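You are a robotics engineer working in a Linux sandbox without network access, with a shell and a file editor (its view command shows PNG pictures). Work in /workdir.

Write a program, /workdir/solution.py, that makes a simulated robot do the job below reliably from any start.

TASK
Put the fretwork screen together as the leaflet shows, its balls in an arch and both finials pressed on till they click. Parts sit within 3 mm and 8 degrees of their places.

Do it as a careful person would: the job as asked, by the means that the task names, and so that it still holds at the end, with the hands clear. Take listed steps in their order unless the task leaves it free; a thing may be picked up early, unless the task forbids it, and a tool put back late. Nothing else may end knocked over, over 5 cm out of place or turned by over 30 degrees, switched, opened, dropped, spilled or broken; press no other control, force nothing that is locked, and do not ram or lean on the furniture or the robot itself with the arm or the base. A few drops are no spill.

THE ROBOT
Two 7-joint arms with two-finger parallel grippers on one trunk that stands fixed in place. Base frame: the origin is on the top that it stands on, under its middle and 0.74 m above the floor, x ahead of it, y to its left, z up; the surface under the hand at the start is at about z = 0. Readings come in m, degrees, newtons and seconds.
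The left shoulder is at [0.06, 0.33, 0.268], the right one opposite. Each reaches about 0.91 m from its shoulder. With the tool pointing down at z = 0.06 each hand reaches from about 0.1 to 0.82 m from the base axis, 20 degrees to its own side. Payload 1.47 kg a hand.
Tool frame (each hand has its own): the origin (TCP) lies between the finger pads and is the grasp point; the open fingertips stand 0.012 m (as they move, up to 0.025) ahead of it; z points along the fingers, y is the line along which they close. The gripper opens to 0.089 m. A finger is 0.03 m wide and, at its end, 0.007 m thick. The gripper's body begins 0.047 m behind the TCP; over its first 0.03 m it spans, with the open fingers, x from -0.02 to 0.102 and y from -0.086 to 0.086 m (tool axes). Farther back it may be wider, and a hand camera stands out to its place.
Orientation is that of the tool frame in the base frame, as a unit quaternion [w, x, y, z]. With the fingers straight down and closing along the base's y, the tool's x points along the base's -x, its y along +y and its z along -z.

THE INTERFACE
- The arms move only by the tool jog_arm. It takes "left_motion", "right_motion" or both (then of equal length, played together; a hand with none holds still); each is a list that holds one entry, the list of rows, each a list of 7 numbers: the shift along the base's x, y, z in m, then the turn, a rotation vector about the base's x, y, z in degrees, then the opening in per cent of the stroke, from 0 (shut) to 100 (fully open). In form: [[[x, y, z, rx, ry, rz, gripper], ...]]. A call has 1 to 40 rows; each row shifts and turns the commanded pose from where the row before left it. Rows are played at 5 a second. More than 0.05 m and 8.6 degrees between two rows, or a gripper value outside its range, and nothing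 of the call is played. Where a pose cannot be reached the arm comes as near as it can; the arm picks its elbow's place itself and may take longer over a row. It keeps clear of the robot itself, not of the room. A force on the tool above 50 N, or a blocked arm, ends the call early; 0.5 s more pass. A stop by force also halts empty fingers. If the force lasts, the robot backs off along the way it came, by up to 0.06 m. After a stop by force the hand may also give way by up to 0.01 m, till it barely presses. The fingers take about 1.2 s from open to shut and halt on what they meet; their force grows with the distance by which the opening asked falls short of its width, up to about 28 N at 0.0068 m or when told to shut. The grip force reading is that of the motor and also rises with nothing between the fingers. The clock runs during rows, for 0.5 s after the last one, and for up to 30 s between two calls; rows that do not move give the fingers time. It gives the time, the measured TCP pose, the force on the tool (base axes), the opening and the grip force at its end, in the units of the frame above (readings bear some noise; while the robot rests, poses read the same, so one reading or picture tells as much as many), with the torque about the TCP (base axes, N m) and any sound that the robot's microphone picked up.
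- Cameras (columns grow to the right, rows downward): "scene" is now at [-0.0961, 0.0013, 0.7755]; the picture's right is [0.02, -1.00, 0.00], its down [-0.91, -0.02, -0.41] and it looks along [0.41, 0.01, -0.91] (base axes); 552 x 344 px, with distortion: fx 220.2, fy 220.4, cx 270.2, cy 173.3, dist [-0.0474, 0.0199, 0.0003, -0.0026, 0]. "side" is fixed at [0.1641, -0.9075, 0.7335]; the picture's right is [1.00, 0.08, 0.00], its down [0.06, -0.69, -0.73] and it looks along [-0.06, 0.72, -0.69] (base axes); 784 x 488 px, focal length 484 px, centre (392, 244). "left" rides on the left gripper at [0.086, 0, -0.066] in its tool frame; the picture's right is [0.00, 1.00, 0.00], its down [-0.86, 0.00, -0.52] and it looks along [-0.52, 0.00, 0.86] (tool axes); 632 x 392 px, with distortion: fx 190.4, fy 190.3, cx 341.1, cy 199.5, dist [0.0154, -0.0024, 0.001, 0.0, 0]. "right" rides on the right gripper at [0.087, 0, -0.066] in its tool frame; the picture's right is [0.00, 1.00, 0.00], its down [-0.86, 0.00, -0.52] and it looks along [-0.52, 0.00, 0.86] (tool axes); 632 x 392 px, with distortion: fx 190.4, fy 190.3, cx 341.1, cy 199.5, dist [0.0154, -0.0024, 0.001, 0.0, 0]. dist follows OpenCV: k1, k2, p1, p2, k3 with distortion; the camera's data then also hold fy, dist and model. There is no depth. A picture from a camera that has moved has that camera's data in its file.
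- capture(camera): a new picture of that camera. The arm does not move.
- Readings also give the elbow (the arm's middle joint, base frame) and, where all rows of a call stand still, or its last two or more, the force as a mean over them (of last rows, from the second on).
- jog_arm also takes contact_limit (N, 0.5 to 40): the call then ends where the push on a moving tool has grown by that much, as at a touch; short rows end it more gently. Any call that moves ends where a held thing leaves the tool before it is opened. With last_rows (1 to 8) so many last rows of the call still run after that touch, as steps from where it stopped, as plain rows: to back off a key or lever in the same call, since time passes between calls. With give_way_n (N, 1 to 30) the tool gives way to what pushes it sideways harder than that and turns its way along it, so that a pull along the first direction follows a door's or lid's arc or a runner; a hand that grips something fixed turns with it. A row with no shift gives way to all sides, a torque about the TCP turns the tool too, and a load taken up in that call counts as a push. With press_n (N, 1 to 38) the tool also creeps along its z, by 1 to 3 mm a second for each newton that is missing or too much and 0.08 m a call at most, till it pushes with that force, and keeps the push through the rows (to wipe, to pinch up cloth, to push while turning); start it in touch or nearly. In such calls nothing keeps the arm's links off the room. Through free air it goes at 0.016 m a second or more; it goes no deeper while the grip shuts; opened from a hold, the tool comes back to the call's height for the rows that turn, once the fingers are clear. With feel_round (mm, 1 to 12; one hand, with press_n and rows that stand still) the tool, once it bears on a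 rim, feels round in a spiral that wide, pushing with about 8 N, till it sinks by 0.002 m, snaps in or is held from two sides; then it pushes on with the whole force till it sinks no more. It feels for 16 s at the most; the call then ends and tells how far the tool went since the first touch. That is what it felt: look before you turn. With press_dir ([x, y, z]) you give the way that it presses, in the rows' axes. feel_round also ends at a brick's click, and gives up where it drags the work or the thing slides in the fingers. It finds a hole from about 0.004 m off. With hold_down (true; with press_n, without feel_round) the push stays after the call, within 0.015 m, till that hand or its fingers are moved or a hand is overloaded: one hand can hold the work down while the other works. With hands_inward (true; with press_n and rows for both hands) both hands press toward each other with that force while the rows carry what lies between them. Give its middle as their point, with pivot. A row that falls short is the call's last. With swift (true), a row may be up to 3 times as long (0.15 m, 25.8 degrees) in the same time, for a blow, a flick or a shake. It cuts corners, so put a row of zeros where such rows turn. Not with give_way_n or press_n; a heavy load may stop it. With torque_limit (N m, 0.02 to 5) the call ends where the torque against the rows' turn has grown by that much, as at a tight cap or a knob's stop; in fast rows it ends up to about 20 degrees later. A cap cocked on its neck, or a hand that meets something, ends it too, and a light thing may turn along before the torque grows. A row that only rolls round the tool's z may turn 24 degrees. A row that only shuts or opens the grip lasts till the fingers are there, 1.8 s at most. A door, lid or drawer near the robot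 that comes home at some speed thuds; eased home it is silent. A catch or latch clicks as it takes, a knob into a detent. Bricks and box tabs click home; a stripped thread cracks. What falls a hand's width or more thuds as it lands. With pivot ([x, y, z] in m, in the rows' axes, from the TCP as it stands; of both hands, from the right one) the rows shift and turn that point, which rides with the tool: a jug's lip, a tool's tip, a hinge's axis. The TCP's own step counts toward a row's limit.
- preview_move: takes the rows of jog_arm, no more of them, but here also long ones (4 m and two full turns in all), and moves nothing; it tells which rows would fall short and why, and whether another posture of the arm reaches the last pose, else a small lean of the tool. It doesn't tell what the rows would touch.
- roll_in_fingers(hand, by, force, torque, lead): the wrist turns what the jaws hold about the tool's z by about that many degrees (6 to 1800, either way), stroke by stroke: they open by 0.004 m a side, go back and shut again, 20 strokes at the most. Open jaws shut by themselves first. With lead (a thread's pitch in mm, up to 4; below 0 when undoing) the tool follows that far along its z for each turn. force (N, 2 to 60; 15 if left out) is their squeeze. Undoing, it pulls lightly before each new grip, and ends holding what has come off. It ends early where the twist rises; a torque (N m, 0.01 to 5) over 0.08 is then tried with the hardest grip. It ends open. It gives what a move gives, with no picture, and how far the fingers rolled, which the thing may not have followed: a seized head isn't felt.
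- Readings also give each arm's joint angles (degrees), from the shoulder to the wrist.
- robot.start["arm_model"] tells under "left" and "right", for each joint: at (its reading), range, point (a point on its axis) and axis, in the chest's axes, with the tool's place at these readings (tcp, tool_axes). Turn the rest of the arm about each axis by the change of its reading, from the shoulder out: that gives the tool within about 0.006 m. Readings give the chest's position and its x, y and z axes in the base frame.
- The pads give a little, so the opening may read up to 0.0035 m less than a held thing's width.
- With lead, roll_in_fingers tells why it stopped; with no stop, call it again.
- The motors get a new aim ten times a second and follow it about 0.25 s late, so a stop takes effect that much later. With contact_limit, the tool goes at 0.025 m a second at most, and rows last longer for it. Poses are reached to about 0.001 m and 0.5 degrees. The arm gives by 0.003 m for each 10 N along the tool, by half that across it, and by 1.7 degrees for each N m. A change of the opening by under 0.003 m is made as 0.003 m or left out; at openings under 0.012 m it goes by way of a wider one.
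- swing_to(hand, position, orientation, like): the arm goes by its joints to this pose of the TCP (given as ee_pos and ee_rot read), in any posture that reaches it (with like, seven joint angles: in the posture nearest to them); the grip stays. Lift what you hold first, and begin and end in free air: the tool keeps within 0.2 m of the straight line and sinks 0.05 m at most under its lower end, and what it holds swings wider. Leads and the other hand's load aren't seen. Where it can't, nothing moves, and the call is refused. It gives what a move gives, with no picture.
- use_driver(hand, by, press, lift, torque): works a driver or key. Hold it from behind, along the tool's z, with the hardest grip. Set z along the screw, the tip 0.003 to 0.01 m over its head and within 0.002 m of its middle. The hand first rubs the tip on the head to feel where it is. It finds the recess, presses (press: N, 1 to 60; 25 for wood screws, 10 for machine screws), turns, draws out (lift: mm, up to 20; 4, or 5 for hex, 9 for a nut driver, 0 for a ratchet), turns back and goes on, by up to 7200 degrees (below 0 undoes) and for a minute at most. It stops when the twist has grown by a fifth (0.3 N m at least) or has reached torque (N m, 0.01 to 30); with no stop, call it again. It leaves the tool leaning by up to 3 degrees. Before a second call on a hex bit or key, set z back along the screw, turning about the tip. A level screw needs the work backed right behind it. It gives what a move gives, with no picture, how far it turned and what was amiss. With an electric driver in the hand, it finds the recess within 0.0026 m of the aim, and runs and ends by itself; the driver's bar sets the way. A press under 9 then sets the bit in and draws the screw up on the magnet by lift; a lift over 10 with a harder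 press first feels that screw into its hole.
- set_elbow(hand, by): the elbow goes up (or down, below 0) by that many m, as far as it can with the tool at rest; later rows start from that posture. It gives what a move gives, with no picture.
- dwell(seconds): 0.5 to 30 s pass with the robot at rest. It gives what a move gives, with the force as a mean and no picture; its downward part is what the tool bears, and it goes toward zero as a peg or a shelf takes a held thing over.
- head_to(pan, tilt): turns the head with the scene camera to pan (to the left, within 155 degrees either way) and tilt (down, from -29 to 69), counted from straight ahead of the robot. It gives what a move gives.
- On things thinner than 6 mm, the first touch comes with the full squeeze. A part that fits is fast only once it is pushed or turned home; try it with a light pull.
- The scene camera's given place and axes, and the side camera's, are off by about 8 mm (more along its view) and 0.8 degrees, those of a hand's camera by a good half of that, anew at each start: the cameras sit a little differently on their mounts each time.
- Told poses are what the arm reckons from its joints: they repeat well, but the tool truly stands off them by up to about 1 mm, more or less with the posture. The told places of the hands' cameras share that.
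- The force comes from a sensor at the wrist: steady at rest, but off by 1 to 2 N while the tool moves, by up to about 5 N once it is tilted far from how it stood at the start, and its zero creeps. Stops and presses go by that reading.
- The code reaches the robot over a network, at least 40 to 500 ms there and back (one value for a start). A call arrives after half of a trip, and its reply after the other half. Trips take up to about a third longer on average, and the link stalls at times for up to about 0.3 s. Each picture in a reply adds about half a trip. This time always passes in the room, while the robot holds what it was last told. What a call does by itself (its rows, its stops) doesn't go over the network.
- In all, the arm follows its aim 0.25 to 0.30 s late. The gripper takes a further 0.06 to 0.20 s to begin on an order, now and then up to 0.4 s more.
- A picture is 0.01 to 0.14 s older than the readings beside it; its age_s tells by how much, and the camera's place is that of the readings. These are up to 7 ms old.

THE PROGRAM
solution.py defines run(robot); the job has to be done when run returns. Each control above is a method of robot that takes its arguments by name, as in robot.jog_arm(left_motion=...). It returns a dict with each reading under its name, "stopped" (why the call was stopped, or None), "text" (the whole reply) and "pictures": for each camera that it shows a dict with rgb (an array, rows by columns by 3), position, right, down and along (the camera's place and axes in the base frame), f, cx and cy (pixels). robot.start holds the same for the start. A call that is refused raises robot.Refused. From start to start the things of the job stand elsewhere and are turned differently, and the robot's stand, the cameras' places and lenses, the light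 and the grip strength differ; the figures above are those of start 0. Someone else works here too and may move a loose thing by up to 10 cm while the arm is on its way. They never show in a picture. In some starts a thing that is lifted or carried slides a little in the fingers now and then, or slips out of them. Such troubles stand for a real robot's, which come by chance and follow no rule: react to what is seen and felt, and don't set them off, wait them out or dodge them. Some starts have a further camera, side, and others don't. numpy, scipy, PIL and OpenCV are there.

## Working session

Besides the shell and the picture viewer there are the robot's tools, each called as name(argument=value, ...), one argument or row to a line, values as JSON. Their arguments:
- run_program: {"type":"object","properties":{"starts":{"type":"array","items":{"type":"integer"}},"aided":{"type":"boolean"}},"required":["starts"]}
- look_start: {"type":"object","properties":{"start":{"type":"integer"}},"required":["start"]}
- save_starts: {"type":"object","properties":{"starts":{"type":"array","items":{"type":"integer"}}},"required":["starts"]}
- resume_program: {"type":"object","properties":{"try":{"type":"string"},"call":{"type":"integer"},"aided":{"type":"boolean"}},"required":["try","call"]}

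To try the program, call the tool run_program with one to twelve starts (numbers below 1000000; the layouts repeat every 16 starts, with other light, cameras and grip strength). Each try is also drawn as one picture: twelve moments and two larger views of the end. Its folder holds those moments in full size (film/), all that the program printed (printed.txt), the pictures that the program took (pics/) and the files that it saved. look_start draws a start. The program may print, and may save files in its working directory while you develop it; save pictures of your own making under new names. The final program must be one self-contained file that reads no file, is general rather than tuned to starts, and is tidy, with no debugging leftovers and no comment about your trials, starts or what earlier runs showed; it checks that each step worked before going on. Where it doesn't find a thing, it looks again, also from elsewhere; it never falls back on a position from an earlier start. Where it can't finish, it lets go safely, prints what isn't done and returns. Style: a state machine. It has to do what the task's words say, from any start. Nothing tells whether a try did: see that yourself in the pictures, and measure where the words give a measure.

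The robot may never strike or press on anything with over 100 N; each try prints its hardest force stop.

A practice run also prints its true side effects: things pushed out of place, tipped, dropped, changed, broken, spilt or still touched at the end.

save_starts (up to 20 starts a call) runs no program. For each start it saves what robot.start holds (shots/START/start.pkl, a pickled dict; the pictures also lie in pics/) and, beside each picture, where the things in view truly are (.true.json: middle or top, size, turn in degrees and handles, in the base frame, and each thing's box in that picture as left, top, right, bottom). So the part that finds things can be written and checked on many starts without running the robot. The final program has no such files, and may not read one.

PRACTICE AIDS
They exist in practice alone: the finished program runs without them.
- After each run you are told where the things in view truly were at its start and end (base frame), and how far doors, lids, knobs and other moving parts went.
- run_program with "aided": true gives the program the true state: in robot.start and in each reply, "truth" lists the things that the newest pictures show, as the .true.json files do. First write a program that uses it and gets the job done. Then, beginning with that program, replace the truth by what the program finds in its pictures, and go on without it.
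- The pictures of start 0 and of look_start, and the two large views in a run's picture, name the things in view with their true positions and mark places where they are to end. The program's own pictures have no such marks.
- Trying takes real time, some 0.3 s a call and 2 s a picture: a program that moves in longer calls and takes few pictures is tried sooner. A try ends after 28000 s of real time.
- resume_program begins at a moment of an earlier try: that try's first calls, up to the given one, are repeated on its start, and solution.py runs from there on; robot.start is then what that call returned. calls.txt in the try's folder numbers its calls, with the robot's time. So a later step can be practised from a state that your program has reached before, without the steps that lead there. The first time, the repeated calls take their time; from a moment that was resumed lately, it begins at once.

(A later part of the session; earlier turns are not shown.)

```bash
cd /workdir && cat src/40_find.py src/50_hand.py
```

```text
# ----------------------------------------------------------------------------- finding things

def lattice(*ranges):
    """Points on a grid; each range is (first, last, step) or one number."""
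    return np.stack(np.meshgrid(*(np.arange(*r) if np.ndim(r) else [r] for r in ranges), indexing='ij'), -1)


def colour_votes(views, colour, points, solids=()):
    """How many views show the colour at each point, and how many show the point at all."""
    votes, counts = np.zeros((2,) + points.shape[:-1])
    for view in views:
        pixels, shown = view.project(points)
        if len(solids):
            shown &= ~hidden(view.eye, points.reshape(-1, 3), solids).reshape(shown.shape)
        votes += shown * sample(view.masks[colour], pixels)
        counts += shown
    return votes, counts


def colour_map(views, colour, points, solids=()):
    """1 where the views agree on the colour, -1 where they agree on another, 0 where none sees."""
    votes, counts = colour_votes(views, colour, points, solids)
    return ((2 * votes - counts) / np.maximum(counts, 1)).astype(np.float32)


def table_edges(views):
    """The far, left and right edge, each as a pose whose x points off the table, and whether it is a wall."""
    best = (-np.inf, None)
    for tilt in range(-5, 6):
        total, edges = 0, []
        for yaw, width in ((0, 0.45), (90, 0.25), (-90, 0.25)):
            frame = flat_pose(0.25, 0, 0, yaw + tilt)
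            points = apply(frame, lattice((0.1, 1.0, 0.004), (-width, width, 0.015), 0)[:, :, 0])
            (wall, counts), (floor, _) = (colour_votes(views, colour, points) for colour in ('wall', 'pale'))
            table = np.cumsum(((counts - 3 * wall - 2 * floor) / np.maximum(counts, 1)).mean(1) - 0.01)
            i = int(table.argmax())
            total += 2 * table[i] - table[max(i - 8, 0)] - table[min(i + 8, len(table) - 1)]
            edges.append(frame @ pose(X * (0.102 + 0.004 * i)))
        best = max(best, (total, edges), key=lambda item: item[0])
    beyond = lattice((0.03, 0.15, 0.01), (-0.4, 0.4, 0.015), 0)
    return [(edge, colour_votes(views, 'pale', apply(edge, beyond))[0].sum()
             <= 0.25 * colour_votes(views, 'wall', apply(edge, beyond))[0].sum()) for edge in best[1]]


def plank_poses(views, colour, half, count, solids=(), near=(0.3, 0), radius=0.9):
    """Likely places of a flat box of a colour, the best first; half: half its length and width, its height."""
    step, reach = 0.005, np.linalg.norm(half[:2]) + 0.02
    span = radius + reach
    points = lattice((max(near[0] - span, -0.15), min(near[0] + span, 0.7), step),
                     (max(near[1] - span, -0.9), min(near[1] + span, 0.9), step), half[2])[:, :, 0]
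    seen = colour_map(views, colour, points, solids)
    patch = lattice((-reach, reach, step), (-reach, reach, step), 0)[:, :, 0]
    yaws, scores = np.arange(0, 180, 3), []
    for yaw in yaws:
        beyond = (np.abs(patch @ turn(Z * yaw)) - half)[..., :2].max(-1)
        inside, round_it = beyond < 0, (beyond > 0.003) & (beyond < 0.016)
        scores.append(cv2.filter2D(seen, -1, (inside / inside.sum() - 0.6 * round_it / round_it.sum()).astype(np.float32),
                                   borderType=cv2.BORDER_CONSTANT))
    best, turns, poses = np.max(scores, 0), np.argmax(scores, 0), []
    best[np.linalg.norm(points[..., :2] - near[:2], axis=-1) > radius] = -2
    for _ in range(count):
        cell = np.unravel_index(best.argmax(), best.shape)
        T = flat_pose(*points[cell][:2], 0, yaws[turns[cell]])
        poses.append((float(best[cell]), T))
        best[np.all(np.abs(apply(inverse(T), points))[..., :2] < np.add(half[:2], 0.015), -1)] = -2
    return poses


def leaflet_pose(view):
    """The leaflet leans back on the far half of the table: a plain page against the wall."""
    page, best = SHAPES['leaflet'], (-np.inf, None)
    up = lattice((-1, 1.01, 0.2), 1, 0).reshape(-1, 3)
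    sides = lattice((-1, 1.1, 2), (-0.9, 0.95, 0.2), 0).reshape(-1, 3)
    rim, out = np.vstack([up, sides, -up]) * page.high, np.vstack([up * Y, sides * X, -up * Y])
    places = lattice((0.3, 0.62, 0.008), (-0.6, 0.6, 0.008), page.high[1] * np.sin(np.radians(LEAFLET_SLOPE))).reshape(-1, 1, 3)
    for yaw in range(-15, 16, 3):
        R = turn(Z * (yaw - 90)) @ turn(X * LEAFLET_SLOPE)
        (inner, shown), (outer, _) = (view.project(places + (rim + s * 0.008 * out) @ R.T) for s in (-1, 1))
        contrast = sample(view.masks['plain'], inner) - sample(view.masks['plain'], outer)
        edge = (sample(view.flow(1.2), (inner + outer) / 2) * doubled(unit(outer - inner))).sum(-1)
        scores = (shown * (contrast + edge)).mean(1)
        best = max(best, (scores.max(), pose(places[scores.argmax(), 0], R)), key=lambda item: item[0])
    return best


def witnesses(views, point, solids=(), count=4):
    """The nearest views that show a point and what is round it."""
    around = point + 0.015 * np.vstack([ring(6), Z])
    clear = [view for view in views if view.project(around)[1].all() and hidden(view.eye, around, solids).sum() < 3]
    return sorted(clear, key=lambda view: np.linalg.norm(view.eye - point) / view.focal[0])[:count]


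def sightings(views, shape, axes, places, solids=()):
    """How clearly the views show a shape's outline with its middle at each place and along each axis."""
    scores = np.zeros((len(places), len(axes)))
    tiles = np.floor(places[:, :2] / 0.04) @ [1, 1000]
    for tile in np.unique(tiles):
        members = tiles == tile
        middle = places[members].mean(0)
        chosen = witnesses(views, middle, solids)
        for view in chosen:
            shifts = (view.project(places[members])[0] - view.project(middle)[0])[:, None]
            flow = view.flow(1.0 if np.linalg.norm(view.eye - middle) > 0.22 else 2.0)
            for i, axis in enumerate(axes):
                _, pixels, normals, kinds = view.edges(shape, inverse(view.T) @ shape.centred(middle, axis))
                pixels, normals = pixels[kinds == SMOOTH][::2], normals[kinds == SMOOTH][::2]
                if len(pixels) > 5:
                    edge = (sample(flow, pixels + shifts) * doubled(normals)).sum(-1)
                    inside = sample(view.masks[shape.colour], pixels - 2.5 * normals + shifts)
                    scores[members, i] += (edge * (0.3 + 0.7 * inside)).mean(1) / (len(chosen) + 0.3)
    return scores


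def peaks(places, scores, apart, least, count):
    """Indices of the best scores whose places lie apart."""
    scores, found = scores.copy(), []
    while len(found) < count and len(scores) and scores.max() > least:
        found.append(int(scores.argmax()))
        scores[np.linalg.norm((places - places[found[-1]])[:, :2], axis=1) < apart] = -np.inf
    return found


def hole_axis(views, centre):
    """The direction of a ball's bore, and how plainly its dark mouth shows."""
    axes = np.vstack([np.cos(np.radians(tilt)) * Z + np.sin(np.radians(tilt)) * ring(max(1, int(45 * np.sin(np.radians(tilt)))))
                      for tilt in range(0, 91, 7)])
    frames = np.array([axis_pose(centre, axis)[:3, :3] for axis in axes])
    darkness, weight = np.zeros((2, len(axes)))
    for view, end in itertools.product(views, (1, -1)):
        light = np.log(np.maximum(view.colours[..., 0], 0.02))
        mouth, rim = (sample(light, view.project(centre + (radius * ring(10) + end * height * Z) @ np.swapaxes(frames, 1, 2))[0])
                      for radius, height in ((0.004, 0.016), (0.0105, 0.014)))
        facing = ramp((unit(view.eye - centre - 0.016 * end * axes) * end * axes).sum(1), 0.25, 0.7)
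        darkness += facing * np.clip(np.percentile(rim, 30, axis=1) - mouth.mean(1), -0.2, 0.6)
        weight += facing
    plainness = darkness / (weight + 0.5)
    return axes[plainness.argmax()], float(plainness.max())


def upright_places(views, places, count, solids=()):
    """At which of the places something red stands upright."""
    for heights in ((0.09,), (0.04, 0.07, 0.1, 0.125, 0.15)):
        votes, counts = colour_votes(views, 'red', places[:, None] + np.outer(heights, Z), solids)
        scores = votes.sum(1) / (counts.sum(1) + 0.5 * len(heights))
        places, scores = places[scores > 0.3], scores[scores > 0.3]
    return places[peaks(places, scores, 0.04, 0.55, count)]


# ----------------------------------------------------------------------------- the robot

REST = np.array([-12, -47, 0, 55, 0, 50, 0])
LINE_OF_SIGHT = 11      # degrees from the fingers' direction to the middle of the picture's free part


class Body:
    """The robot with its latest readings, its two hands and its head."""

    def __init__(self, robot, bench):
        self.robot, self.readings = robot, dict(robot.start)
        self.hands = [Hand(self, side, bench) for side in ('left', 'right')]
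        self.whites = {}

    def call(self, control, **arguments):
        reply = getattr(self.robot, control)(**arguments)
        self.readings.update(reply)
        return reply

    def view(self, camera, picture=None):
        picture = picture or self.robot.capture(camera=camera)['pictures'][camera]
        view = View(picture, camera_pose(picture), (8, 0.8) if camera == 'scene' else (5, 0.5))
        view.hide(np.vstack([hand.spheres() for hand in self.hands]))
        known = self.whites.setdefault(camera, [])
        known.append(view.table_colour())
        view.balance(np.median([white for white, _ in sorted(known, key=lambda item: -item[1])[:len(known) // 2 + 1]], 0))
        return view


class Hand:
    """One arm with its gripper and camera."""

    def __init__(self, body, side, bench):
        self.body, self.side, self.bench = body, side, bench
        self.arm = Arm(side, body.readings)
        self.opening = STROKE
        self.part = None                # what it holds
        self.hold = np.eye(4)           # the pose of that part in the tool frame
        self.rail = None                # the bottom rail as this hand has measured it
        self.attempt = None             # the pose at which it is trying to work
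        self.failures = []              # such poses at which it went wrong
        self.told_mount = inverse(self.T) @ camera_pose(body.readings['pictures'][side])
        self.correction = np.eye(4)     # from the camera's told place to its true one
        self.wobble = (5, 0.5)

    def reading(self, name):
        return np.array(self.body.readings[f'{self.side}_{name}'], float)

    @property
    def T(self):
        return pose(self.reading('ee_pos'), Rotation.from_quat(np.roll(self.reading('ee_rot'), -1)).as_matrix())

    @property
    def posture(self):
        return self.reading('joint angles')

    @property
    def gap(self):
        return float(self.reading('finger_gap'))

    @property
    def mount(self):
        return self.told_mount @ self.correction

    @property
    def load(self):
        return None if self.part is None else moved_spheres(self.hold, self.part.shape.spheres())

    @property
    def other(self):
        return next(hand for hand in self.body.hands if hand is not self)

    def spheres(self):
        centres, radii = self.arm.spheres(self.posture, gripper_spheres(self.gap))
        return np.column_stack([centres[0], radii])

    def space(self):
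        """Where the arm may go as it is, with what it holds."""
        tool = gripper_spheres(self.gap)
        return Space(self.arm, tool if self.part is None else np.vstack([tool, self.load]), self.bench.solids(), self.other.spheres())

    def work_space(self, gap, without=(), extra=()):
        """Where the bare arm may go with its fingers at a gap, once the other arm rests."""
        centres, radii = self.other.arm.spheres(REST * self.other.arm.signs, gripper_spheres(STROKE))
        return Space(self.arm, gripper_spheres(gap), self.bench.solids(without) + list(extra), np.column_stack([centres[0], radii]))

    def grudge(self, T):
        """The cost of trying again much as before."""
        return 120 * sum(distance(T, bad) < 0.03 and np.linalg.norm(turn_between(T, bad)) < 35 for bad in self.failures)

    # --- moving

    def play(self, rows, **options):
        """Play rows of shifts and turns; returns why they were stopped, if they were."""
        rows = [[*map(float, row), float(np.clip(100 * self.opening / STROKE, 0, 100))] for row in rows]
        for first in range(0, len(rows), 40):
            reply = self.body.call('jog_arm', **{f'{self.side}_motion': [rows[first:first + 40]]}, **options)
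            if reply['stopped']:
                print('   stopped:', reply['stopped'], self.T[:3, 3].round(4), self.reading('wrist_force'))  # DEV
                return reply['stopped']
        return None

    def jog(self, *poses, pace=0.03, settle=0, **options):
        """Move along straight lines through the poses, by pace a row at the most."""
        line = line_through([self.T, *poses], pace, min(8.0, 280 * pace))
        rows = [np.r_[b[:3, 3] - a[:3, 3], turn_between(a, b)] for a, b in zip(line, line[1:])]
        return self.play(rows + [np.zeros(6)] * settle, **options)

    def move(self, *poses, **options):
        """A jog through free air."""
        stop = self.jog(*poses, **options)
        if stop or distance(self.T, poses[-1]) > 0.008:
            raise Setback(f'the {self.side} hand did not get through: {stop or "it fell short"}')

    def trim(self, T, tolerance=0.0004):
        """Take out what a move has missed of a pose."""
        for _ in range(2):
            if distance(self.T, T) > tolerance or np.linalg.norm(turn_between(self.T, T)) > 600 * tolerance:
                self.jog(T, pace=0.01, settle=1)

    def grip(self, opening):
        if abs(opening - self.opening) > 0.001:
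            self.opening = opening
            self.play([np.zeros(6)] * 2)

    def swing(self, posture, space):
        """Go to a posture by the joints, planning anew if the arm strays; False if there is no way."""
        for _ in range(3):
            for step in space.route(self.posture, posture) or ():
                T = self.arm.tool(step)
                try:
                    reply = self.body.call('swing_to', hand=self.side, position=T[:3, 3].tolist(), like=step.tolist(),
                                           orientation=np.roll(Rotation.from_matrix(T[:3, :3]).as_quat(), 1).tolist())
                except self.body.robot.Refused:
                    print('   swing refused', step.round())  # DEV
                    return False
                if reply['stopped']:
                    raise Setback(f'the {self.side} arm was stopped: {reply["stopped"]}')
                if np.array_equal(step, posture):
                    return True
                if np.abs(self.posture - step).max() > 12:
                    break
            else:
                break
        return False

    def rest(self):
        posture = REST * self.arm.signs
        for _ in range(3):
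            if np.abs(self.posture - posture).max() < 15 or self.swing(posture, self.space()):
                return
            self.back_off()
        raise Setback(f'no clear way for the {self.side} arm to its rest')

    def back_off(self, length=0.05):
        """Leave a tight spot by the straight way that is clearest."""
        space, back = self.space(), -self.T[:3, 2]
        ways = [back, Z, unit(back + Z), *unit(ring(6) + Z), *ring(6)]
        goals = [shifted(self.T, length * way) for way in ways]
        gaps = [space.tool_gaps(line_through([self.T, goal], 0.008)[1:]).mean() - 0.0005 * i
                + min(space.line_gap(self.posture, [self.T, goal], False), 0) for i, goal in enumerate(goals)]
        self.jog(goals[int(np.argmax(gaps))], pace=0.005, contact_limit=12)

    def jog_way(self, line, space, approach):
        """The cheapest clear jog to the start of a line that can then go on along it: (cost, poses) or None."""
        here, there = self.T, line[0]
        if np.linalg.norm(turn_between(here, there)) > 170:
            return None
        ends = space.tool_gaps([here, there])
        for lift, bulge in ((None, 0), (0, 0), (0.04, 0), (0.09, 0), (0.15, 0), (0.04, 0.08), (0.15, 0.08), (0.23, 0.04)):
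            via = []
            if lift is not None:
                height = max(here[2, 3], there[2, 3]) + lift
                via = [shifted(T, Z * (height - T[2, 3])) for T in (here, there)]
                via.insert(1, shifted(between(*via, 0.5), X * bulge))
            poses = line_through([here, *via, there], 0.012, 6)
            away = [np.linalg.norm(poses[:, :3, 3] - T[:3, 3], axis=1) for T in (here, there)]
            need = np.minimum(np.minimum(*(gap - 0.001 + 0.15 * d for gap, d in zip(ends, away))), space.TRAVEL_MARGIN)
            if np.all(space.tool_gaps(poses) >= need):
                travel = self.arm.follow(self.posture, np.concatenate([poses[::2], [there]]))[0]
                if not np.all(self.arm.slack(travel) > 3) or np.abs(np.diff(travel, axis=0)).max() > 25:
                    return None
                gaps = space.gaps(travel, False)
                if gaps.min() > min(0.004, gaps[0] - 0.001):
                    onward = self.arm.follow(travel[-1], line_through(line))[0]
                    if not np.all(self.arm.slack(onward) > 3) or approach.gaps(onward, False).min() <= 0:
                        return None
                    effort = space.effort(travel[1:], travel[:-1]).sum()
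                    return 0.6 * effort + approach.strain(onward, approach.gaps(onward, False)).max(), via + [there]
        return None

    def go(self, choices, approach=None, patience=6):
        """Go to the start of the best of some lines of poses, given as (cost, line); returns its index.

        approach is the space in which the line itself will be followed."""
        space, ways = self.space(), []
        approach = approach or space
        for tried, i in enumerate(np.argsort([cost for cost, _ in choices], kind='stable')[:60]):
            cost, line = choices[i]
            if len(ways) > 2 and (tried >= patience or cost + 40 > min(way[0] for way in ways)):
                break
            jog = self.jog_way(line, space, approach)
            if jog:
                ways.append((cost + jog[0], i, None))
            if not jog or jog[0] > 150:
                ways += [(cost + effort + (80 if self.part is None else 200), i, posture)
                         for effort, posture in approach.postures_for(line, self.posture)[:2]]
        for _, i, posture in sorted(ways, key=lambda way: way[0])[:6]:
            if posture is None:
                jog = self.jog_way(choices[i][1], space, approach)
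                if not jog:
                    continue
                self.move(*jog[1], pace=0.045 if self.part is None else 0.03, settle=1)
            elif space.gaps(posture)[0] <= 0 or not self.swing(posture, space):
                continue
            if approach.line_gap(self.posture, choices[i][1], False) > -0.003:
                return i
        raise Setback(f'the {self.side} hand cannot get there')

    # --- looking

    def look(self):
        view = self.body.view(self.side)
        view.told = view.T
        view.tool = view.told @ inverse(self.told_mount)
        view.T, view.wobble = view.told @ self.correction, np.array(self.wobble)
        return view

    def steady_look(self):
        self.play([np.zeros(6)])
        return self.look()

    def viewpoint(self, target, reach, yaw, tilt):
        """The tool pose whose camera sees the target from a distance, tilted from straight down towards yaw."""
        R = tool_axes(yaw, tilt - LINE_OF_SIGHT)
        sight = np.sin(np.radians(tilt)) * heading(yaw) - np.cos(np.radians(tilt)) * Z
        return pose(target - reach * sight - R @ self.mount[:3, 3], R)

    def look_at(self, target, reach, yaw, tilt, leeway=1.0, without=()):
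        """Take a picture of a point from as near the wished viewpoint as the arm gets with a free line of sight."""
        space = self.space()
        options = [(abs(a) / leeway + 3 * abs(b) + 400 * (r - 1), self.viewpoint(target, reach * r, yaw + a, tilt + b))
                   for a in range(-180, 180, 20) for b in (0, -15, 15) for r in (1, 1.2, 1.45)]
        poses = np.array([T for _, T in options])
        eyes = (poses @ self.mount)[:, :3, 3]
        screens = self.bench.screens(without) + [rod(self.arm.shoulder * [1, s, 0], self.arm.shoulder * [1, s, 1], 0.05) for s in (-1, 1)]
        usable = (space.tool_gaps(poses) > 0.015) & ~hidden(target, eyes, [s for s in screens if s.distances(target) > 0.004])
        self.go([(3 * cost, [T]) for (cost, T), good in zip(options, usable) if good], patience=3)
        return self.steady_look()
```

```bash
cd /workdir && cat src/60_bench.py
```

```text
# ----------------------------------------------------------------------------- what is on the table

TALLEST_PART = 0.19
LEAFLET_HEIGHT = 0.265
UPRIGHTS = (*SHOULDERS, 'post')
SMALL_PARTS = ('ball', 'finial')
CONVINCING = 0.5        # the least quality of a fit that counts as seeing a thing


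class Thing:
    """A part or a fixture; seat is where on the screen it has been set in."""

    def __init__(self, kind, T, quality=1.0):
        self.kind, self.T, self.quality, self.seat = kind, T, quality, None

    @property
    def shape(self):
        return SHAPES[self.kind]

    @property
    def middle(self):
        return apply(self.T, self.shape.middle)

    @property
    def tilt(self):
        tilt = angle(self.T[:3, 2], Z)
        return min(tilt, 180 - tilt) if self.kind in ('ball', 'top rail') else tilt

    def solids(self):
        return self.shape.solids(self.T, 0.006 if self.kind == 'leaflet' else 0.0)


class Seat:
    """A part's place on the screen; entry is how far above it the part first meets what takes it."""

    def __init__(self, step, kind, x, height, entry, bearer=None):
        self.step, self.kind, self.entry, self.bearer = step, kind, entry, bearer
        self.place = pose((x / 1000, 0, height))
        self.part = None


def leaflet_seats():
    """The leaflet's steps: spindles in an arch, posts, balls, top rail, finials."""
    arch = ('low spindle', 'middle spindle', 'high spindle', 'middle spindle', 'low spindle')
    spindles = [Seat(0, kind, x, 0.007, TENON) for kind, x in zip(arch, SPINDLE_HOLES)]
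    posts = [Seat(1, 'post', x, 0.007, TENON) for x in POST_HOLES]
    balls = [Seat(2, 'ball', x, 0.007 + SHOULDERS[seat.kind] / 1000, 0.157 - SHOULDERS[seat.kind] / 1000, seat)
             for seat, x in zip(spindles, SPINDLE_HOLES)]
    finials = [Seat(4, 'finial', x, 0.169, 0.014, seat) for seat, x in zip(posts, POST_HOLES)]
    return spindles + posts + balls + [Seat(3, 'top rail', 0, 0.151, 0.032)] + finials


class Bench:
    """What is known of the table and of the things on it."""

    def __init__(self):
        self.edges = []         # of the table: (pose, is a wall, margin)
        self.things = []
        self.seats = leaflet_seats()
        self.surveyed = False

    def of_kind(self, *kinds):
        return [thing for thing in self.things if thing.kind in kinds]

    def loose(self, *kinds):
        return [thing for thing in self.of_kind(*kinds) if thing.seat is None]

    def wanted(self, *kinds):
        """The kind of each part that the screen still lacks and whose place is not known."""
        return [kind for kind in kinds for _ in range(sum(seat.kind == kind for seat in self.seats) - len(self.of_kind(kind)))]

    def put(self, kind, T):
        """Note the pose of a thing of which there is only one."""
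        self.things = [thing for thing in self.things if thing.kind != kind] + [Thing(kind, T)]

    @property
    def rail(self):
        return self.of_kind('bottom rail')[0]

    def room(self):
        walls = [Solid(edge @ pose(X * (0.25 - margin)), (0.5, 4, 4)) for edge, wall, margin in self.edges if wall]
        return [slab((-0.3, -1.2, -0.2), (1.0, 1.2, 0))] + walls + MAST

    def screens(self, without=()):
        """What can stand in the way of a look."""
        return MAST + [solid for thing in self.things if thing not in without and thing.kind != 'peg' for solid in thing.solids()]

    def solids(self, without=()):
        """What can stand in the way of a move."""
        if self.surveyed:
            return self.room() + [solid for thing in self.things if thing not in without for solid in thing.solids()]
        leaflets = [solid for thing in self.of_kind('leaflet') for solid in thing.shape.solids(thing.T, 0.03)]
        return self.room() + [slab((0.05, -1, 0), (0.7, 1, TALLEST_PART))] + (leaflets or [slab((0.4, -1, 0), (0.7, 1, LEAFLET_HEIGHT + 0.01))])

    def finished_screen(self):
        return [solid for seat in self.seats for solid in SHAPES[seat.kind].solids(self.rail.T @ seat.place)]

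    def covers(self, thing, points, margin=0.0):
        """Which points lie over or under a flat thing."""
        return np.any([solid.distances(points * [1, 1, 0] + Z * solid.T[2, 3]) < margin for solid in thing.solids()], 0)

    def ground(self, near, radius, step):
        """Points on the table, and on the boards that lie on it, round a place."""
        points = lattice((-0.17, 0.65, step), (-0.9, 0.9, step), 0).reshape(-1, 3)
        points = points[np.linalg.norm(points[:, :2] - near[:2], axis=1) < radius]
        for edge, _, _ in self.edges:
            points = points[apply(inverse(edge), points)[:, 0] < 0.01]
        for thing in self.of_kind('board', 'block', 'jig'):
            points[self.covers(thing, points), 2] = thing.shape.high[2]
        return points

    # --- reading pictures

    def fit(self, thing, views, shift=3.0, T=None, shape=None):
        """Fit a thing that lies about, or another pose or shape in its stead; it may be off by shift mm."""
        T, shape = thing.T if T is None else T, shape or thing.shape
        if thing.kind in SMALL_PARTS:
            spread, pivot = (shift, shift, 1.5, 8, 8, 8), None
        elif thing.kind in UPRIGHTS and thing.tilt < 20:
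            spread, pivot = (shift, shift, 0.5, 0.5, 0.5, 6), T[:3, 3]
        elif thing.kind in UPRIGHTS or thing.tilt > 2:
            spread, pivot = (shift, shift, 3, 4, 4, 4), None
        else:
            spread, pivot = (shift, shift, 0.3, 0.1, 0.1, 0.5 * shift), None
        return Fit(shape, T, views, spread, 0.0013 * shift, self.screens([thing]), pivot)

    def find_plank(self, kind, views, near=(0.3, 0), radius=0.9):
        """Look for the top rail, the board or the block."""
        shape, best = SHAPES[kind], None
        others = [thing for thing in self.things if thing.kind != kind]
        covered = [solid for thing in others for solid in thing.shape.solids(thing.T, 0.002) if thing.kind not in ('jig', 'peg')]
        for score, T in plank_poses(views, shape.colour, shape.high, 2, covered, near, radius):
            thing = Thing(kind, T)
            fit = self.fit(thing, witnesses(views, thing.middle + 0.015 * Z, self.screens(self.of_kind(*UPRIGHTS, kind)), 5), 7)
            print(f'   {kind} {score:.2f} q{fit.quality:.2f} {fit.T[:2, 3].round(3)}')  # DEV
            if score > 0.3 and fit.quality > 0.3 and (best is None or score + fit.quality > best[0]):
                best = (score + fit.quality, fit.T)
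        if best:
            self.put(kind, best[1])

    def find_block(self, views):
        """The full block lies under the middle of the uprights, along their rows."""
        places = np.array([thing.T[:2, 3] for thing in self.loose(*UPRIGHTS) if thing.tilt < 20])
        if len(places) > 3:
            along = np.linalg.svd(places - places.mean(0))[2][0]
            self.put('block', axis_pose((*places.mean(0), 0), Z, (*along, 0)))
            self.find_plank('block', views, places.mean(0), 0.012)

    def refine_leaflet(self, views):
        for leaflet in self.of_kind('leaflet'):
            views = sorted(views, key=lambda view: -len(view.edges(leaflet.shape, inverse(view.T) @ leaflet.T)[0]))[:6]
            for shift in (20, 6):
                leaflet.T = Fit(leaflet.shape, leaflet.T, views, (shift, shift, 1, 0.3, 0.3, shift / 6), 0.0013 * shift).T

    def find_pegs(self, views):
        """The board may lie either way round; its pegs tell which."""
        for board in self.of_kind('board'):
            ways = [apply(board.T @ flat_pose(0, 0, 0, yaw), np.array(PEGS) / 1000) for yaw in (0, 180)]
            places = max(ways, key=lambda way: sightings(views, SHAPES['peg'], [Z], way + 0.005 * Z).sum())
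            self.things = [thing for thing in self.things if thing.kind != 'peg'] + [Thing('peg', pose(place)) for place in places]

    def find_uprights(self, views, near=(0.3, 0), radius=0.9):
        """Look for the spindles and posts that are wanted, standing in the block."""
        kinds = self.wanted(*UPRIGHTS)
        places = self.ground(near, radius, 0.004) * [1, 1, 0]
        for thing in self.of_kind(*UPRIGHTS, 'leaflet', 'bottom rail'):
            places = places[~self.covers(thing, places, 0.015)]
        found = [Thing('high spindle', pose(place + 0.007 * Z))
                 for place in upright_places(views, places, len(kinds), self.screens(self.of_kind('block')))]
        self.things += found
        for _ in range(2):
            fits = [self.upright_fits(thing, views) for thing in found]
            costs = np.array([[-fit[kind].quality for kind in kinds] for fit in fits]).reshape(len(found), len(kinds))
            for i, j in zip(*linear_sum_assignment(costs)):
                found[i].kind, found[i].T, found[i].quality = kinds[j], fits[i][kinds[j]].T, -costs[i, j]
        for thing, fit in zip(found, fits):  # DEV
            print('   upright', thing.kind, thing.T[:2, 3].round(4), [round(f.quality, 2) for f in fit.values()], round(yaw_of(thing.T) % 90))  # DEV
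        self.things = [thing for thing in self.things if thing.quality > 0.3]

    def upright_fits(self, thing, views):
        views = witnesses(views, thing.middle, MAST, 6)
        fits = {kind: self.fit(thing, views, 4, shape=SHAPES[kind]) for kind in SHOULDERS}
        posts = [self.fit(thing, views, 4, thing.T @ flat_pose(0, 0, 0, yaw), SHAPES['post']) for yaw in (0, 22, 45, 68)]
        return {**fits, 'post': max(posts, key=lambda fit: fit.quality)}

    def find_fallen(self, views, near=(0.3, 0), radius=0.9):
        """Look for wanted spindles and posts that lie on their sides."""
        for kind in self.wanted(*UPRIGHTS):
            shape, fits = SHAPES[kind], []
            covered = [solid for thing in self.things if thing.shape.colour != 'pale' for solid in thing.shape.solids(thing.T, 0.003)]
            for floor in (0, 0.012, 0.026):
                height = floor + shape.high[0]
                for score, T in plank_poses(views, 'red', (shape.middle[2], 0.8 * shape.high[0], height), 2, covered, near, radius):
                    for axis in (T[:3, 0], -T[:3, 0]) * (score > 0.3):
                        thing = Thing(kind, shape.centred(T[:3, 3] + height * Z, axis, Z))
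                        thing.T = self.fit(thing, witnesses(views, thing.middle, self.screens(), 5), 7).T
                        fits.append(self.fit(thing, witnesses(views, thing.middle, self.screens(), 5)))
            best = max(fits, key=lambda fit: fit.quality, default=None)
            if best and best.quality > CONVINCING:
                self.things.append(Thing(kind, best.T, best.quality))

    def find_small_parts(self, views, near=(0.3, 0), radius=0.9):
        """Look for the balls and finials that are wanted."""
        screens, places = self.screens(), self.ground(near, radius, 0.0025)
        for thing in self.things:
            if thing.kind not in ('board', 'block', 'jig', 'peg') and thing.shape.solids(thing.T)[0].low[2] < 0.03:
                places = places[~self.covers(thing, places, 0.008 if thing.kind != 'leaflet' else -0.03)]
        places = places[colour_map(views, 'pale', places + 0.017 * Z, screens) > 0.2]
        guesses = []
        for kind, axes, height in (('ball', [Z], 0.0165), ('finial', [Z], 0.02), ('finial', unit(ring(18) - 0.1 * Z), 0.0125)):
            if self.wanted(kind):
                scores = sightings(views, SHAPES[kind], axes, places + height * Z, screens)
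                guesses += [(kind, places[i] + height * Z, axes[scores[i].argmax()])
                            for i in peaks(places, scores.max(1, initial=0), 0.02, 0.2, 4 + len(self.wanted(*SMALL_PARTS)))]
        found = [self.small_part(kind, middle, axis, witnesses(views, middle, screens, 5)) for kind, middle, axis in guesses]
        for thing in sorted(found, key=lambda thing: -thing.quality):
            apart = all(np.linalg.norm(other.middle - thing.middle) > 0.024 for other in self.of_kind(*SMALL_PARTS))
            if apart and thing.quality > 0.3:  # DEV
                print('   small', thing.kind, thing.middle.round(4), round(thing.tilt), round(thing.quality, 2))  # DEV
            if apart and thing.quality > CONVINCING and self.wanted(thing.kind):
                self.things.append(thing)

    def small_part(self, kind, middle, axis, views):
        """Make the best of a guess at a ball or a finial."""
        axes = [hole_axis(views, middle)[0]] if kind == 'ball' else [axis, axis * [-1, -1, 1]][:1 + (axis[2] < 0.5)]
        things = [Thing(kind, SHAPES[kind].centred(middle, axis)) for axis in axes]
        fit = max((self.fit(thing, views) for thing in things), key=lambda fit: fit.quality)
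        return Thing(kind, fit.T, fit.quality)
```

```bash
cd /workdir && cat src/70_handling.py src/80_job.py
```

```text
# ----------------------------------------------------------------------------- taking and setting down

# width: between the pads; height: of the pinch over the part's foot; insets: of the pinch from the
# fingertips, the best first; spin: the turns about its axis after which the part looks the same
Pinch = collections.namedtuple('Pinch', 'width height insets spin')
PINCHES = {**dict.fromkeys(SHOULDERS, Pinch(0.012, 0.128, (0.017, 0.011, 0.005), 15)),
           'post': Pinch(0.028, 0.13, (0.018, 0.011), 90),
           'ball': Pinch(0.035, 0.016, (0.01, 0.006), 15),
           'finial': Pinch(0.026, 0.018, (0.009, 0.006), 15),
           'top rail': Pinch(0.036, 0.009, (0.006, 0.0035), 180)}

# line: the tool's poses before, at and after the act; hold: the part's pose in the tool frame
Way = collections.namedtuple('Way', 'cost line hold opening style')

# poses: of the part, all as good; entry: as for a seat; drop: how far above the pose it may be let go
Goal = collections.namedtuple('Goal', 'poses entry drop')

STANDOFF = 0.06
HOVER = 0.02
TIGHT = 0.0015          # the least clearance of the fingers
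LET_GO = 0.014          # how far the fingers open to let go
TOUCH = 5.0             # the force that counts as a touch


def backed(T, length):
    return T @ pose(-Z * length)


def crowding(gaps):
    return 8000 * np.maximum(0.012 - gaps, 0)


def line_gaps(space, lines):
    lines = np.asarray(lines)
    return space.tool_gaps(lines.reshape(-1, 4, 4)).reshape(lines.shape[:2]).min(1)


@functools.cache
def holds(kind):
    """All ways to pinch a part across its axis: (style, the tool's pose in the part's frame)."""
    pinch = PINCHES[kind]
    return [((lean, rank), backed(pose(Z * pinch.height, tool_axes(spin, lean)), finger_reach(pinch.width) - inset))
            for lean in range(-90, 91, 15) for spin in range(0, 360, pinch.spin) for rank, inset in enumerate(pinch.insets)]


def frames(part):
    """The poses that stand for the part as it lies; a ball's bore has two ends."""
    if PINCHES[part.kind].spin > 15:
        return [part.T]
    axes = [part.T[:3, 2]] + [-part.T[:3, 2]] * (part.kind == 'ball')
    return [part.shape.centred(part.middle, axis, X if abs(axis[2]) > 0.97 else Z) for axis in axes]


def ways_to_take(hand, part, extra=()):
    """The grips that the gripper has room for, the best first."""
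    width, bench = PINCHES[part.kind].width, hand.bench
    grips = [(style, frame @ tool, inverse(tool)) for frame in frames(part) for style, tool in holds(part.kind)]
    grips = [grip for grip in grips if grip[1][2, 2] < -0.45]
    if not grips:
        return []
    lift = TENON + 0.016 if part.kind in UPRIGHTS else 0.03
    lines_in = [[backed(T, back) for back in np.linspace(0, STANDOFF, 5)] for _, T, _ in grips]
    lifts = line_gaps(hand.work_space(width, [part], extra), [[shifted(T, Z * up) for up in np.linspace(0, lift, 3)] for _, T, _ in grips])
    ways, done = [], np.zeros(len(grips), bool)
    for spare, cost in ((0.022, 0), (0.011, 50)):
        roomy = hand.work_space(width + spare, [part] + bench.of_kind('board'), extra)
        roomy.solids = roomy.solids[1:]
        costs = cost + crowding(line_gaps(roomy, lines_in))
        fits = ~done & (np.minimum(lifts, line_gaps(hand.work_space(width + spare, (), extra), lines_in)) > TIGHT)
        done |= fits & (costs < 50)
        for i in np.flatnonzero(fits):
            (lean, rank), T, hold = grips[i]
            awkward = 1.5 * angle(T[:3, 2], -Z) + abs(lean) + 40 * rank + hand.grudge(T)
            ways.append(Way(costs[i] + awkward, [lines_in[i][-1], T, shifted(T, Z * lift)], hold, width + spare, (lean, rank)))
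    return sorted(ways, key=lambda way: way.cost)


def ways_to_set(hand, part, hold, goal):
    """The ways to bring a held part down to a goal and to leave it there, the best first."""
    width = PINCHES[part.kind].width
    spaces = [hand.work_space(gap, [part]) for gap in (width, width + LET_GO)]
    heights, ways = np.arange(0, goal.entry + HOVER + 0.004, 0.004), []
    for T in goal.poses:
        tools = [shifted(T @ inverse(hold), Z * height) for height in heights]
        gaps = np.min([space.tool_gaps(tools) for space in spaces], 0)
        lowest = max(np.flatnonzero(gaps < (0.004 if goal.entry else 0)), default=-1) + 1
        if lowest < len(heights) and heights[lowest] <= goal.drop:
            away = [backed(tools[lowest], back) for back in np.linspace(0, STANDOFF, 5)]
            if spaces[1].tool_gaps(away).min() > 0:
                cost = 1500 * heights[lowest] + crowding(gaps[min(lowest + 2, len(gaps) - 1):].min())
                ways.append(Way(cost + hand.grudge(tools[lowest]), [tools[-1], tools[lowest], away[-1]], hold, width + LET_GO, None))
    return sorted(ways, key=lambda way: way.cost)


def alike(a, b):
    return np.linalg.norm(turn_between(a.line[1], b.line[1])) < 20


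def followable(hand, ways, space, count, surcharge=lambda way: 0):
    """Some good and unlike ways that the arm can follow, with the cost of its best and of what comes after."""
    tried, good, least = [], [], np.inf
    for way in ways:
        if len(tried) >= 40 or len(good) >= count or (len(good) >= count / 3 and way.cost > least):
            break
        if not any(alike(way, other) for other in tried) and np.isfinite(surcharge(way)):
            tried.append(way)
            for strain, _ in space.postures_for(way.line, REST * hand.arm.signs)[:1]:
                good.append(way._replace(cost=way.cost + surcharge(way)))
                least = min(least, good[-1].cost + 0.5 * strain)
    return good, least


def plan(hand, part, goal=None, extra=()):
    """The grips on a part that the arm can make and with which it can then reach the goal."""
    space, onward = hand.work_space(PINCHES[part.kind].width, [part], extra), {}

    def cost_of_setting(way):
        if goal and way.style not in onward:
            onward[way.style] = followable(hand, ways_to_set(hand, part, way.hold, goal), space, 3)[1]
        return onward.get(way.style, 0)
    return followable(hand, ways_to_take(hand, part, extra), space, 12, cost_of_setting)[0]


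def spun(T, now, kind):
    """Of the poses that are as good as T for a part, the one nearest to its pose now."""
    if PINCHES[kind].spin <= 15:
        return axis_pose(T[:3, 3], T[:3, 2], now[:3, 0])
    return min((T @ flat_pose(0, 0, 0, yaw) for yaw in range(0, 360, PINCHES[kind].spin)),
               key=lambda other: np.linalg.norm(turn_between(now, other)))


def sight(hand, part, views):
    """Measure a part anew just before it is gripped; False if it is no longer where it was."""
    fit = hand.bench.fit(part, [view.rigid() for view in views], 4 if len(views) == 1 else 2)
    print(f'   sight {part.kind} q{fit.quality:.2f} n{fit.seen} moved {1000 * (apply(fit.T, part.shape.middle) - part.middle).round(4)} turned {turn_between(part.T, fit.T).round(1)}')  # DEV
    hand.body.robot.note('fit', 'sight', part.kind, fit.T)  # DEV
    if fit.quality < 0.4:
        return False
    part.T = fit.T
    if part.kind in SMALL_PARTS and part.tilt < 12:
        part.T = part.shape.centred(part.middle, Z * np.sign(part.T[2, 2]), part.T[:3, 0])
    return True


def take(hand, part, ways):
    """Grip a part and lift it; False if it is not there."""
    pinch = PINCHES[part.kind]
    hand.grip(ways[0].opening)
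    way = ways[hand.go([(way.cost, way.line) for way in ways], hand.work_space(ways[0].opening, [part]))]
    print(f'   take {part.kind} {hand.side} style {way.style} cost {way.cost:.0f} opening {way.opening:.3f} yaw {yaw_of(way.line[1]):.0f} q {hand.posture.round()}')  # DEV
    hand.attempt = way.line[1]
    hand.grip(way.opening)
    part.T, tool, views = way.line[1] @ way.hold, inverse(way.hold), [hand.steady_look()]
    if not sight(hand, part, views):
        return False
    if hand.jog(backed(part.T @ tool, STANDOFF - 0.008), part.T @ tool, pace=0.005, settle=1, contact_limit=TOUCH + 2):
        raise Setback(f'something is in the way of the {part.kind}')
    if not sight(hand, part, views + [hand.look()]):
        return False
    hand.trim(part.T @ tool, 0.0008)
    hand.grip(0)
    if not -0.0045 < hand.gap - pinch.width < 0.003:
        raise Setback(f'the fingers closed to {hand.gap:.4f} m on the {part.kind}')
    hold = inverse(hand.T) @ part.T
    axis, point = unit(hold[:3, 2] * [1, 0, 1]), apply(hold, Z * pinch.height) * [1, 0, 1]
    hand.part, hand.hold = part, axis_pose(point - axis * pinch.height, axis, hold[:3, 0] * [1, 0, 1])
    hand.bench.things.remove(part)
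    if hand.jog(shifted(hand.T, way.line[2][:3, 3] - way.line[1][:3, 3]), pace=0.005, settle=2, contact_limit=15):
        raise Setback(f'the {part.kind} does not come up')
    measure_hold(hand, hand.look())
    return True


def measure_hold(hand, view):
    """See how the part sits in the fingers, where it may have slid."""
    part, view = hand.part, view.rigid(view.tool)
    pivot = apply(hand.hold, Z * PINCHES[part.kind].height)
    spread = (2, 1.2, 2) + {'ball': (8, 8, 8), 'finial': (3, 6, 3)}.get(part.kind, (0.7, 2.5, 0.7))
    down, best = view.tool[2, :3] * [-1, 0, -1], (-1, None)
    for slide, tip in itertools.product((0, 0.005, 0.01, -0.005), (0, -7, 7, -16, 16)):
        T = pose(pivot + slide * down, turn(Y * tip)) @ shifted(hand.hold, -pivot)
        fit = Fit(part.shape, T, [view], spread, 0.004, pivot=pivot + slide * down)
        best = max(best, (fit.quality - 0.04 * (slide != 0 or tip != 0), fit), key=lambda item: item[0])
    fit = best[1]
    print(f'   hold {part.kind} q{fit.quality:.2f} n{fit.seen} gap {hand.gap:.4f} moved {1000 * (apply(fit.T, Z * PINCHES[part.kind].height) - pivot).round(4)} turned {turn_between(hand.hold, fit.T).round(1)}')  # DEV
    hand.body.robot.note('fit', 'hold', part.kind, view.tool @ fit.T)  # DEV
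    if fit.quality > 0.3:
        hand.hold = fit.T


def set_down(hand, goal, locate):
    """Bring the held part to a goal and leave it there; locate gives the goal's pose from a close view."""
    part = hand.part
    for _ in range(4):
        space = hand.work_space(PINCHES[part.kind].width)
        ways = followable(hand, ways_to_set(hand, part, hand.hold, goal), space, 9)[0]
        way = ways[hand.go([(way.cost, way.line) for way in ways], space)]
        hand.attempt, drop = way.line[1], (way.line[1] @ way.hold)[2, 3] - goal.poses[0][2, 3]
        print(f'   set {part.kind} cost {way.cost:.0f} drop {drop:.3f} tool z {way.line[1][:3, 2].round(2)} x {way.line[1][:3, 0].round(2)} q {hand.posture.round()}')  # DEV
        view = hand.steady_look()
        measure_hold(hand, view)
        tool = spun(locate(view), view.tool @ hand.hold, part.kind) @ inverse(hand.hold)
        if distance(shifted(tool, Z * drop), way.line[1]) < 0.012 and np.linalg.norm(turn_between(tool, way.line[1])) < 9:
            break
    else:
        raise Setback(f'the {part.kind} does not stay put in the fingers')
    above = shifted(tool, Z * (goal.entry + 0.005))
    hand.move(shifted(tool, Z * (goal.entry + 0.012)), above, pace=0.008, settle=1)
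    hand.trim(above)
    end = shifted(tool, Z * drop)
    hand.jog(shifted(end, -Z * (0.003 if drop < 0.001 else 0)), pace=0.002, contact_limit=TOUCH)
    short = hand.T[2, 3] - end[2, 3]
    print(f'   lowered: short {short:.4f} lateral {1000 * (hand.T - end)[:2, 3].round(4)} force {hand.reading("wrist_force")}')  # DEV
    if short > (0.009 if part.kind == 'finial' else 0.004):
        hand.jog(shifted(hand.T, Z * (goal.entry + 0.012 - drop - short)), pace=0.005, contact_limit=15)
        raise Setback(f'the {part.kind} stopped {short:.3f} m short of its place')
    part.T = shifted(hand.T @ hand.hold, -Z * drop)
    hand.grip(way.opening)
    hand.part = None
    hand.bench.things.append(part)
    if hand.jog(backed(hand.T, STANDOFF), pace=0.01, settle=1):
        raise Setback(f'the {hand.side} hand is caught on the {part.kind}')


def press_home(hand, finial):
    """Press a finial down with the tips of the shut fingers; True if it clicked."""
    hand.grip(0)
    tip = apply(finial.T, finial.shape.high * Z)
    touches = [pose(tip + Z * finger_reach(0), tool_axes(yaw)) for yaw in range(0, 360, 30)]
    space = hand.work_space(0, [finial])
    lines = [[backed(T, 0.04), backed(T, -0.008)] for T in touches]
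    choices = [(crowding(gap) + hand.grudge(line[1]), line) for line, gap in zip(lines, line_gaps(space, lines)) if gap > TIGHT]
    above, hand.attempt = choices[hand.go(choices, space)][1]
    fit = Fit(finial.shape, finial.T, [hand.steady_look().rigid()], (1.5, 1.5, 2, 2, 2, 1), 0.004, pivot=finial.T[:3, 3])
    print(f'   press: q{fit.quality:.2f} moved {1000 * (fit.T - finial.T)[:3, 3].round(4)}')  # DEV
    hand.body.robot.note('fit', 'press', 'finial', fit.T)  # DEV
    touch = pose(apply(fit.T, finial.shape.high * Z) + Z * finger_reach(0), above[:3, :3])
    hand.move(backed(touch, 0.008), pace=0.008, settle=1)
    hand.trim(backed(touch, 0.008))
    hand.jog(backed(touch, -0.01), pace=0.0015, contact_limit=TOUCH)
    for _ in range(16):
        print('   pressing', hand.T[2, 3] - finger_reach(0), hand.reading('wrist_force'), hand.body.readings['text'][-160:].replace('\n', ' '))  # DEV
        if hand.reading('wrist_force')[2] > 42 or hand.play([[0, 0, -0.0015, 0, 0, 0]]):
            break
    hand.jog(backed(hand.T, 0.06), pace=0.01, settle=1)


# ----------------------------------------------------------------------------- the job

class Job:
    """The state machine: each state is a method that returns the next one."""
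    PATIENCE = 8        # setbacks that one part may cause

    def __init__(self, robot):
        self.bench = Bench()
        self.body = Body(robot, self.bench)
        self.seat = self.part = self.hand = self.ways = None
        self.last_seen = None           # where a part went missing
        self.setbacks = collections.Counter()

    def run(self):
        state = self.orient
        while state:
            print(f'== {state.__name__} {self.seat and (self.seat.kind, self.seat.place[0, 3])} clock {self.body.readings["clock"]} cpu {time.process_time():.0f} call {len(self.body.robot.log) - sum(entry[0] == "note" for entry in self.body.robot.log) - 1}')  # DEV
            try:
                state = state()
            except Setback as setback:
                print(f'Setback: {setback}')
                self.setbacks[self.seat] += 1
                state = self.recover if self.setbacks[self.seat] <= self.PATIENCE else None

    def use(self, hand):
        hand.other.rest()
        self.hand = hand
        return hand

    def hands_for(self, point):
        """Both hands, the one on the point's side first."""
        return sorted(self.body.hands, key=lambda hand: abs(hand.arm.shoulder[1] - point[1]))

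    def looks(self, hand, viewpoints):
        """Pictures from those of some viewpoints that the hand gets to."""
        views = []
        self.use(hand).grip(STROKE)
        for viewpoint in viewpoints:
            try:
                views.append(hand.look_at(*viewpoint))
            except Setback as setback:
                print(f'A view is left out: {setback}')
        return views

    # --- getting to know the table

    def note_edges(self, views, margin):
        """Note the walls, with as much of a margin as leaves the arms where they are."""
        spheres = np.vstack([hand.spheres() for hand in self.body.hands])
        self.bench.edges = [(edge, wall, min(margin, -(apply(inverse(edge), spheres[:, :3])[:, 0] + spheres[:, 3]).max() - 0.01))
                            for edge, wall in table_edges(views)]

    def orient(self):
        """Fold the arms out of the way and find the walls, the leaflet and the jig with the head."""
        body, bench = self.body, self.bench
        views = {camera: body.view(camera, body.robot.start['pictures'][camera]) for camera in ('scene', 'left', 'right')}
        self.note_edges([view for camera, view in views.items() if body.whites[camera][0][1] > 300], 0.025)
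        for hand in body.hands:
            hand.move(shifted(hand.T, Z * max(0.33 - hand.T[2, 3], 0.01)))
        for hand in sorted(body.hands, key=lambda hand: -hand.T[1, 3] * hand.arm.mirror):
            hand.rest()
        body.call('head_to', pan=0, tilt=66)
        self.overview = body.view('scene')
        self.note_edges([self.overview], 0.025)
        bench.put('leaflet', leaflet_pose(self.overview)[1])
        strips = lattice((-0.1, 0.1, 0.01), (-0.03, 0.031, 0.06), 0.01)
        rails = [T for _, T in plank_poses([self.overview], 'red', SHAPES['top rail'].high, 2)]
        bench.put('bottom rail', max(rails, key=lambda T: colour_map([self.overview], 'pale', apply(T, strips)).mean()))
        return self.survey

    def calibrate(self, hand):
        """Look at the bottom rail from four sides; that gives its pose and the true place of the hand's camera."""
        shape, side = SHAPES['bottom rail'], -hand.arm.mirror
        top = self.bench.rail.T[:3, 3] + shape.high * Z
        views = self.looks(hand, [(top + X * 0.03, 0.3, -90 * side, 10), (top, 0.31, 180, 25),
                                  (top, 0.31, 90 * side, 25), (top + X * 0.04, 0.3, 0, -10)])
        T = plank_poses(views, 'red', shape.high, 1, near=top, radius=0.032)[0][1]
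        for reach, wobble in ((0.012, (3, 0.3)), (0.004, (0.5, 0.1))):
            for view in views:
                view.T, view.wobble = view.told @ hand.correction, np.array(wobble)
            fit = Fit(shape, T, views, (8, 8, 0.3, 0.1, 0.1, 3), reach, mount=(5, 5, 5, 0.6, 0.6, 0.6))
            T, hand.correction = fit.T, hand.correction @ fit.mount
        print(f'   calibrated {hand.side} q{fit.quality:.2f} {T[:3, 3].round(4)} {yaw_of(T):.2f}')  # DEV
        self.body.robot.note('correction', hand.side, hand.correction)  # DEV
        if len(views) < 3 or fit.quality < 0.7:
            raise Setback('the bottom rail is not clearly seen')
        hand.rail, hand.wobble = T @ flat_pose(0, 0, 0, 180 * (T[1, 0] < 0)), (0.6, 0.1)
        for view in views:
            view.T, view.wobble = view.told @ hand.correction, np.array(hand.wobble)
        self.bench.put('bottom rail', hand.rail)
        self.bench.put('jig', hand.rail)
        return views

    def sweep(self, hand, x=0.25, twist=0):
        """Pictures of the table on one hand's side."""
        side = -hand.arm.mirror
        end = self.bench.edges[1 if side > 0 else 2][0][1, 3]
        stations = np.linspace(self.bench.rail.T[1, 3] + side * 0.2, end - side * 0.14, 3)
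        return self.looks(hand, [(np.array([x, y, 0.02]), 0.34, side * yaw + twist, 8) for y, yaw in zip(stations, (130, 180, -150))])

    def survey(self):
        """Find everything on the table."""
        bench, views = self.bench, []
        for hand in self.body.hands[::-1]:
            views += self.calibrate(hand) + self.sweep(hand)
        places = upright_places(views, bench.ground((0.3, 0), 0.9, 0.004), 7, bench.screens())
        if len(places):
            middle = np.median(places, 0) * [1, 1, 0] + 0.085 * Z
            views += self.looks(self.hands_for(middle)[0], [(middle, 0.29, yaw, 35) for yaw in (130, 175, -145)])
        bench.refine_leaflet(views)
        bench.find_uprights(views)
        bench.find_block(views)
        bench.find_plank('top rail', views)
        bench.find_plank('board', views)
        bench.find_pegs(views)
        bench.find_small_parts(views)
        bench.surveyed = True
        return self.choose

    # --- building

    def goal_at(self, hand, seat):
        poses = [hand.rail @ seat.place @ flat_pose(0, 0, 0, yaw) for yaw in range(0, 360, PINCHES[seat.kind].spin)]
        return Goal(poses, seat.entry, {'ball': seat.entry - 0.04, 'finial': 0.005}.get(seat.kind, 0))

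    def choose(self):
        """Pick the next seat in the leaflet's order, a part for it and a way to take that."""
        bench = self.bench
        empty = [seat for seat in bench.seats if seat.part is None]
        if not empty:
            return self.finish
        empty = [seat for seat in empty if seat.step == empty[0].step]
        parts = bench.loose(*{seat.kind for seat in empty})
        if not parts:
            raise Setback('no part')
        self.part = min(parts, key=lambda part: (-(part.kind == 'ball' and part.tilt > 20), np.linalg.norm(part.middle - bench.rail.middle)))
        seats = [seat for seat in empty if seat.kind == self.part.kind]
        self.seat = max(seats, key=lambda seat: (seat.place[2, 3], np.linalg.norm(apply(bench.rail.T, seat.place[:3, 3]) - self.part.middle)))
        for hand in self.hands_for(self.part.middle):
            self.ways = plan(hand, self.part, self.goal_at(hand, self.seat))
            if self.ways:
                self.use(hand)
                return self.fetch
        raise Setback('no plan')

    def fetch(self):
        if not take(self.hand, self.part, self.ways):
            raise Setback('not there')
        return self.place

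    def locate(self, view):
        """The pose that the part is to have, as this close view shows its seat."""
        hand, seat, view = self.hand, self.seat, view.rigid()
        held = hand.part.shape.solids(view.tool @ hand.hold) if hand.part else []
        rail = Fit(SHAPES['bottom rail'], hand.rail, [view], (1.5, 1.5, 0.7, 0.2, 0.2, 0.4), 0.004,
                   self.bench.screens([self.bench.rail]) + held)
        print(f'   rail q{rail.quality:.2f} n{rail.seen} moved {1000 * (rail.T - hand.rail)[:3, 3].round(4)} turned {turn_between(hand.rail, rail.T).round(2)}')  # DEV
        self.body.robot.note('fit', 'rail', 'bottom rail', rail.T)  # DEV
        rail = rail.T if rail.quality > 0.4 else hand.rail
        if seat.bearer is None:
            return rail @ seat.place
        bearer, T = seat.bearer.part, rail @ seat.bearer.place
        if bearer.kind == 'post':
            T = spun(T, bearer.T, 'post')
        fit = Fit(bearer.shape, T, [view], (0.7, 0.7, 0.3, 0.7, 0.7, 0.5), 0.004, self.bench.screens([bearer]) + held, T[:3, 3])
        print(f'   bearer q{fit.quality:.2f} n{fit.seen} tip moved {1000 * (apply(fit.T, 0.157 * Z) - apply(T, 0.157 * Z)).round(4)}')  # DEV
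        self.body.robot.note('fit', 'bearer', bearer.kind, fit.T)  # DEV
        tip = apply(fit.T if fit.quality > 0.4 else T, bearer.shape.high * Z)
        return pose(tip - Z * seat.entry, rail[:3, :3])

    def place(self):
        set_down(self.hand, self.goal_at(self.hand, self.seat), self.locate)
        self.seat.part, self.part.seat = self.part, self.seat
        return self.press if self.seat.kind == 'finial' else self.check

    def press(self):
        press_home(self.hand, self.part)
        return self.check

    def check(self):
        view = self.hand.look()
        part = self.part
        T = spun(self.hand.rail @ self.seat.place, part.T, part.kind)
        fit = Fit(part.shape, T, [view.rigid()], (1.5, 1.5, 2, 1, 1, 1), 0.004, self.bench.screens([part]))
        print(f'   check q{fit.quality:.2f} n{fit.seen} off {1000 * (apply(fit.T, part.shape.middle) - apply(T, part.shape.middle)).round(4)}')  # DEV
        self.body.robot.note('fit', 'check', part.kind, fit.T)  # DEV
        part.T = T
        return self.choose

    def recover(self):
        return None

    def finish(self):
        self.hand.rest()
        return None


def run(robot):
    Job(robot).run()
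```

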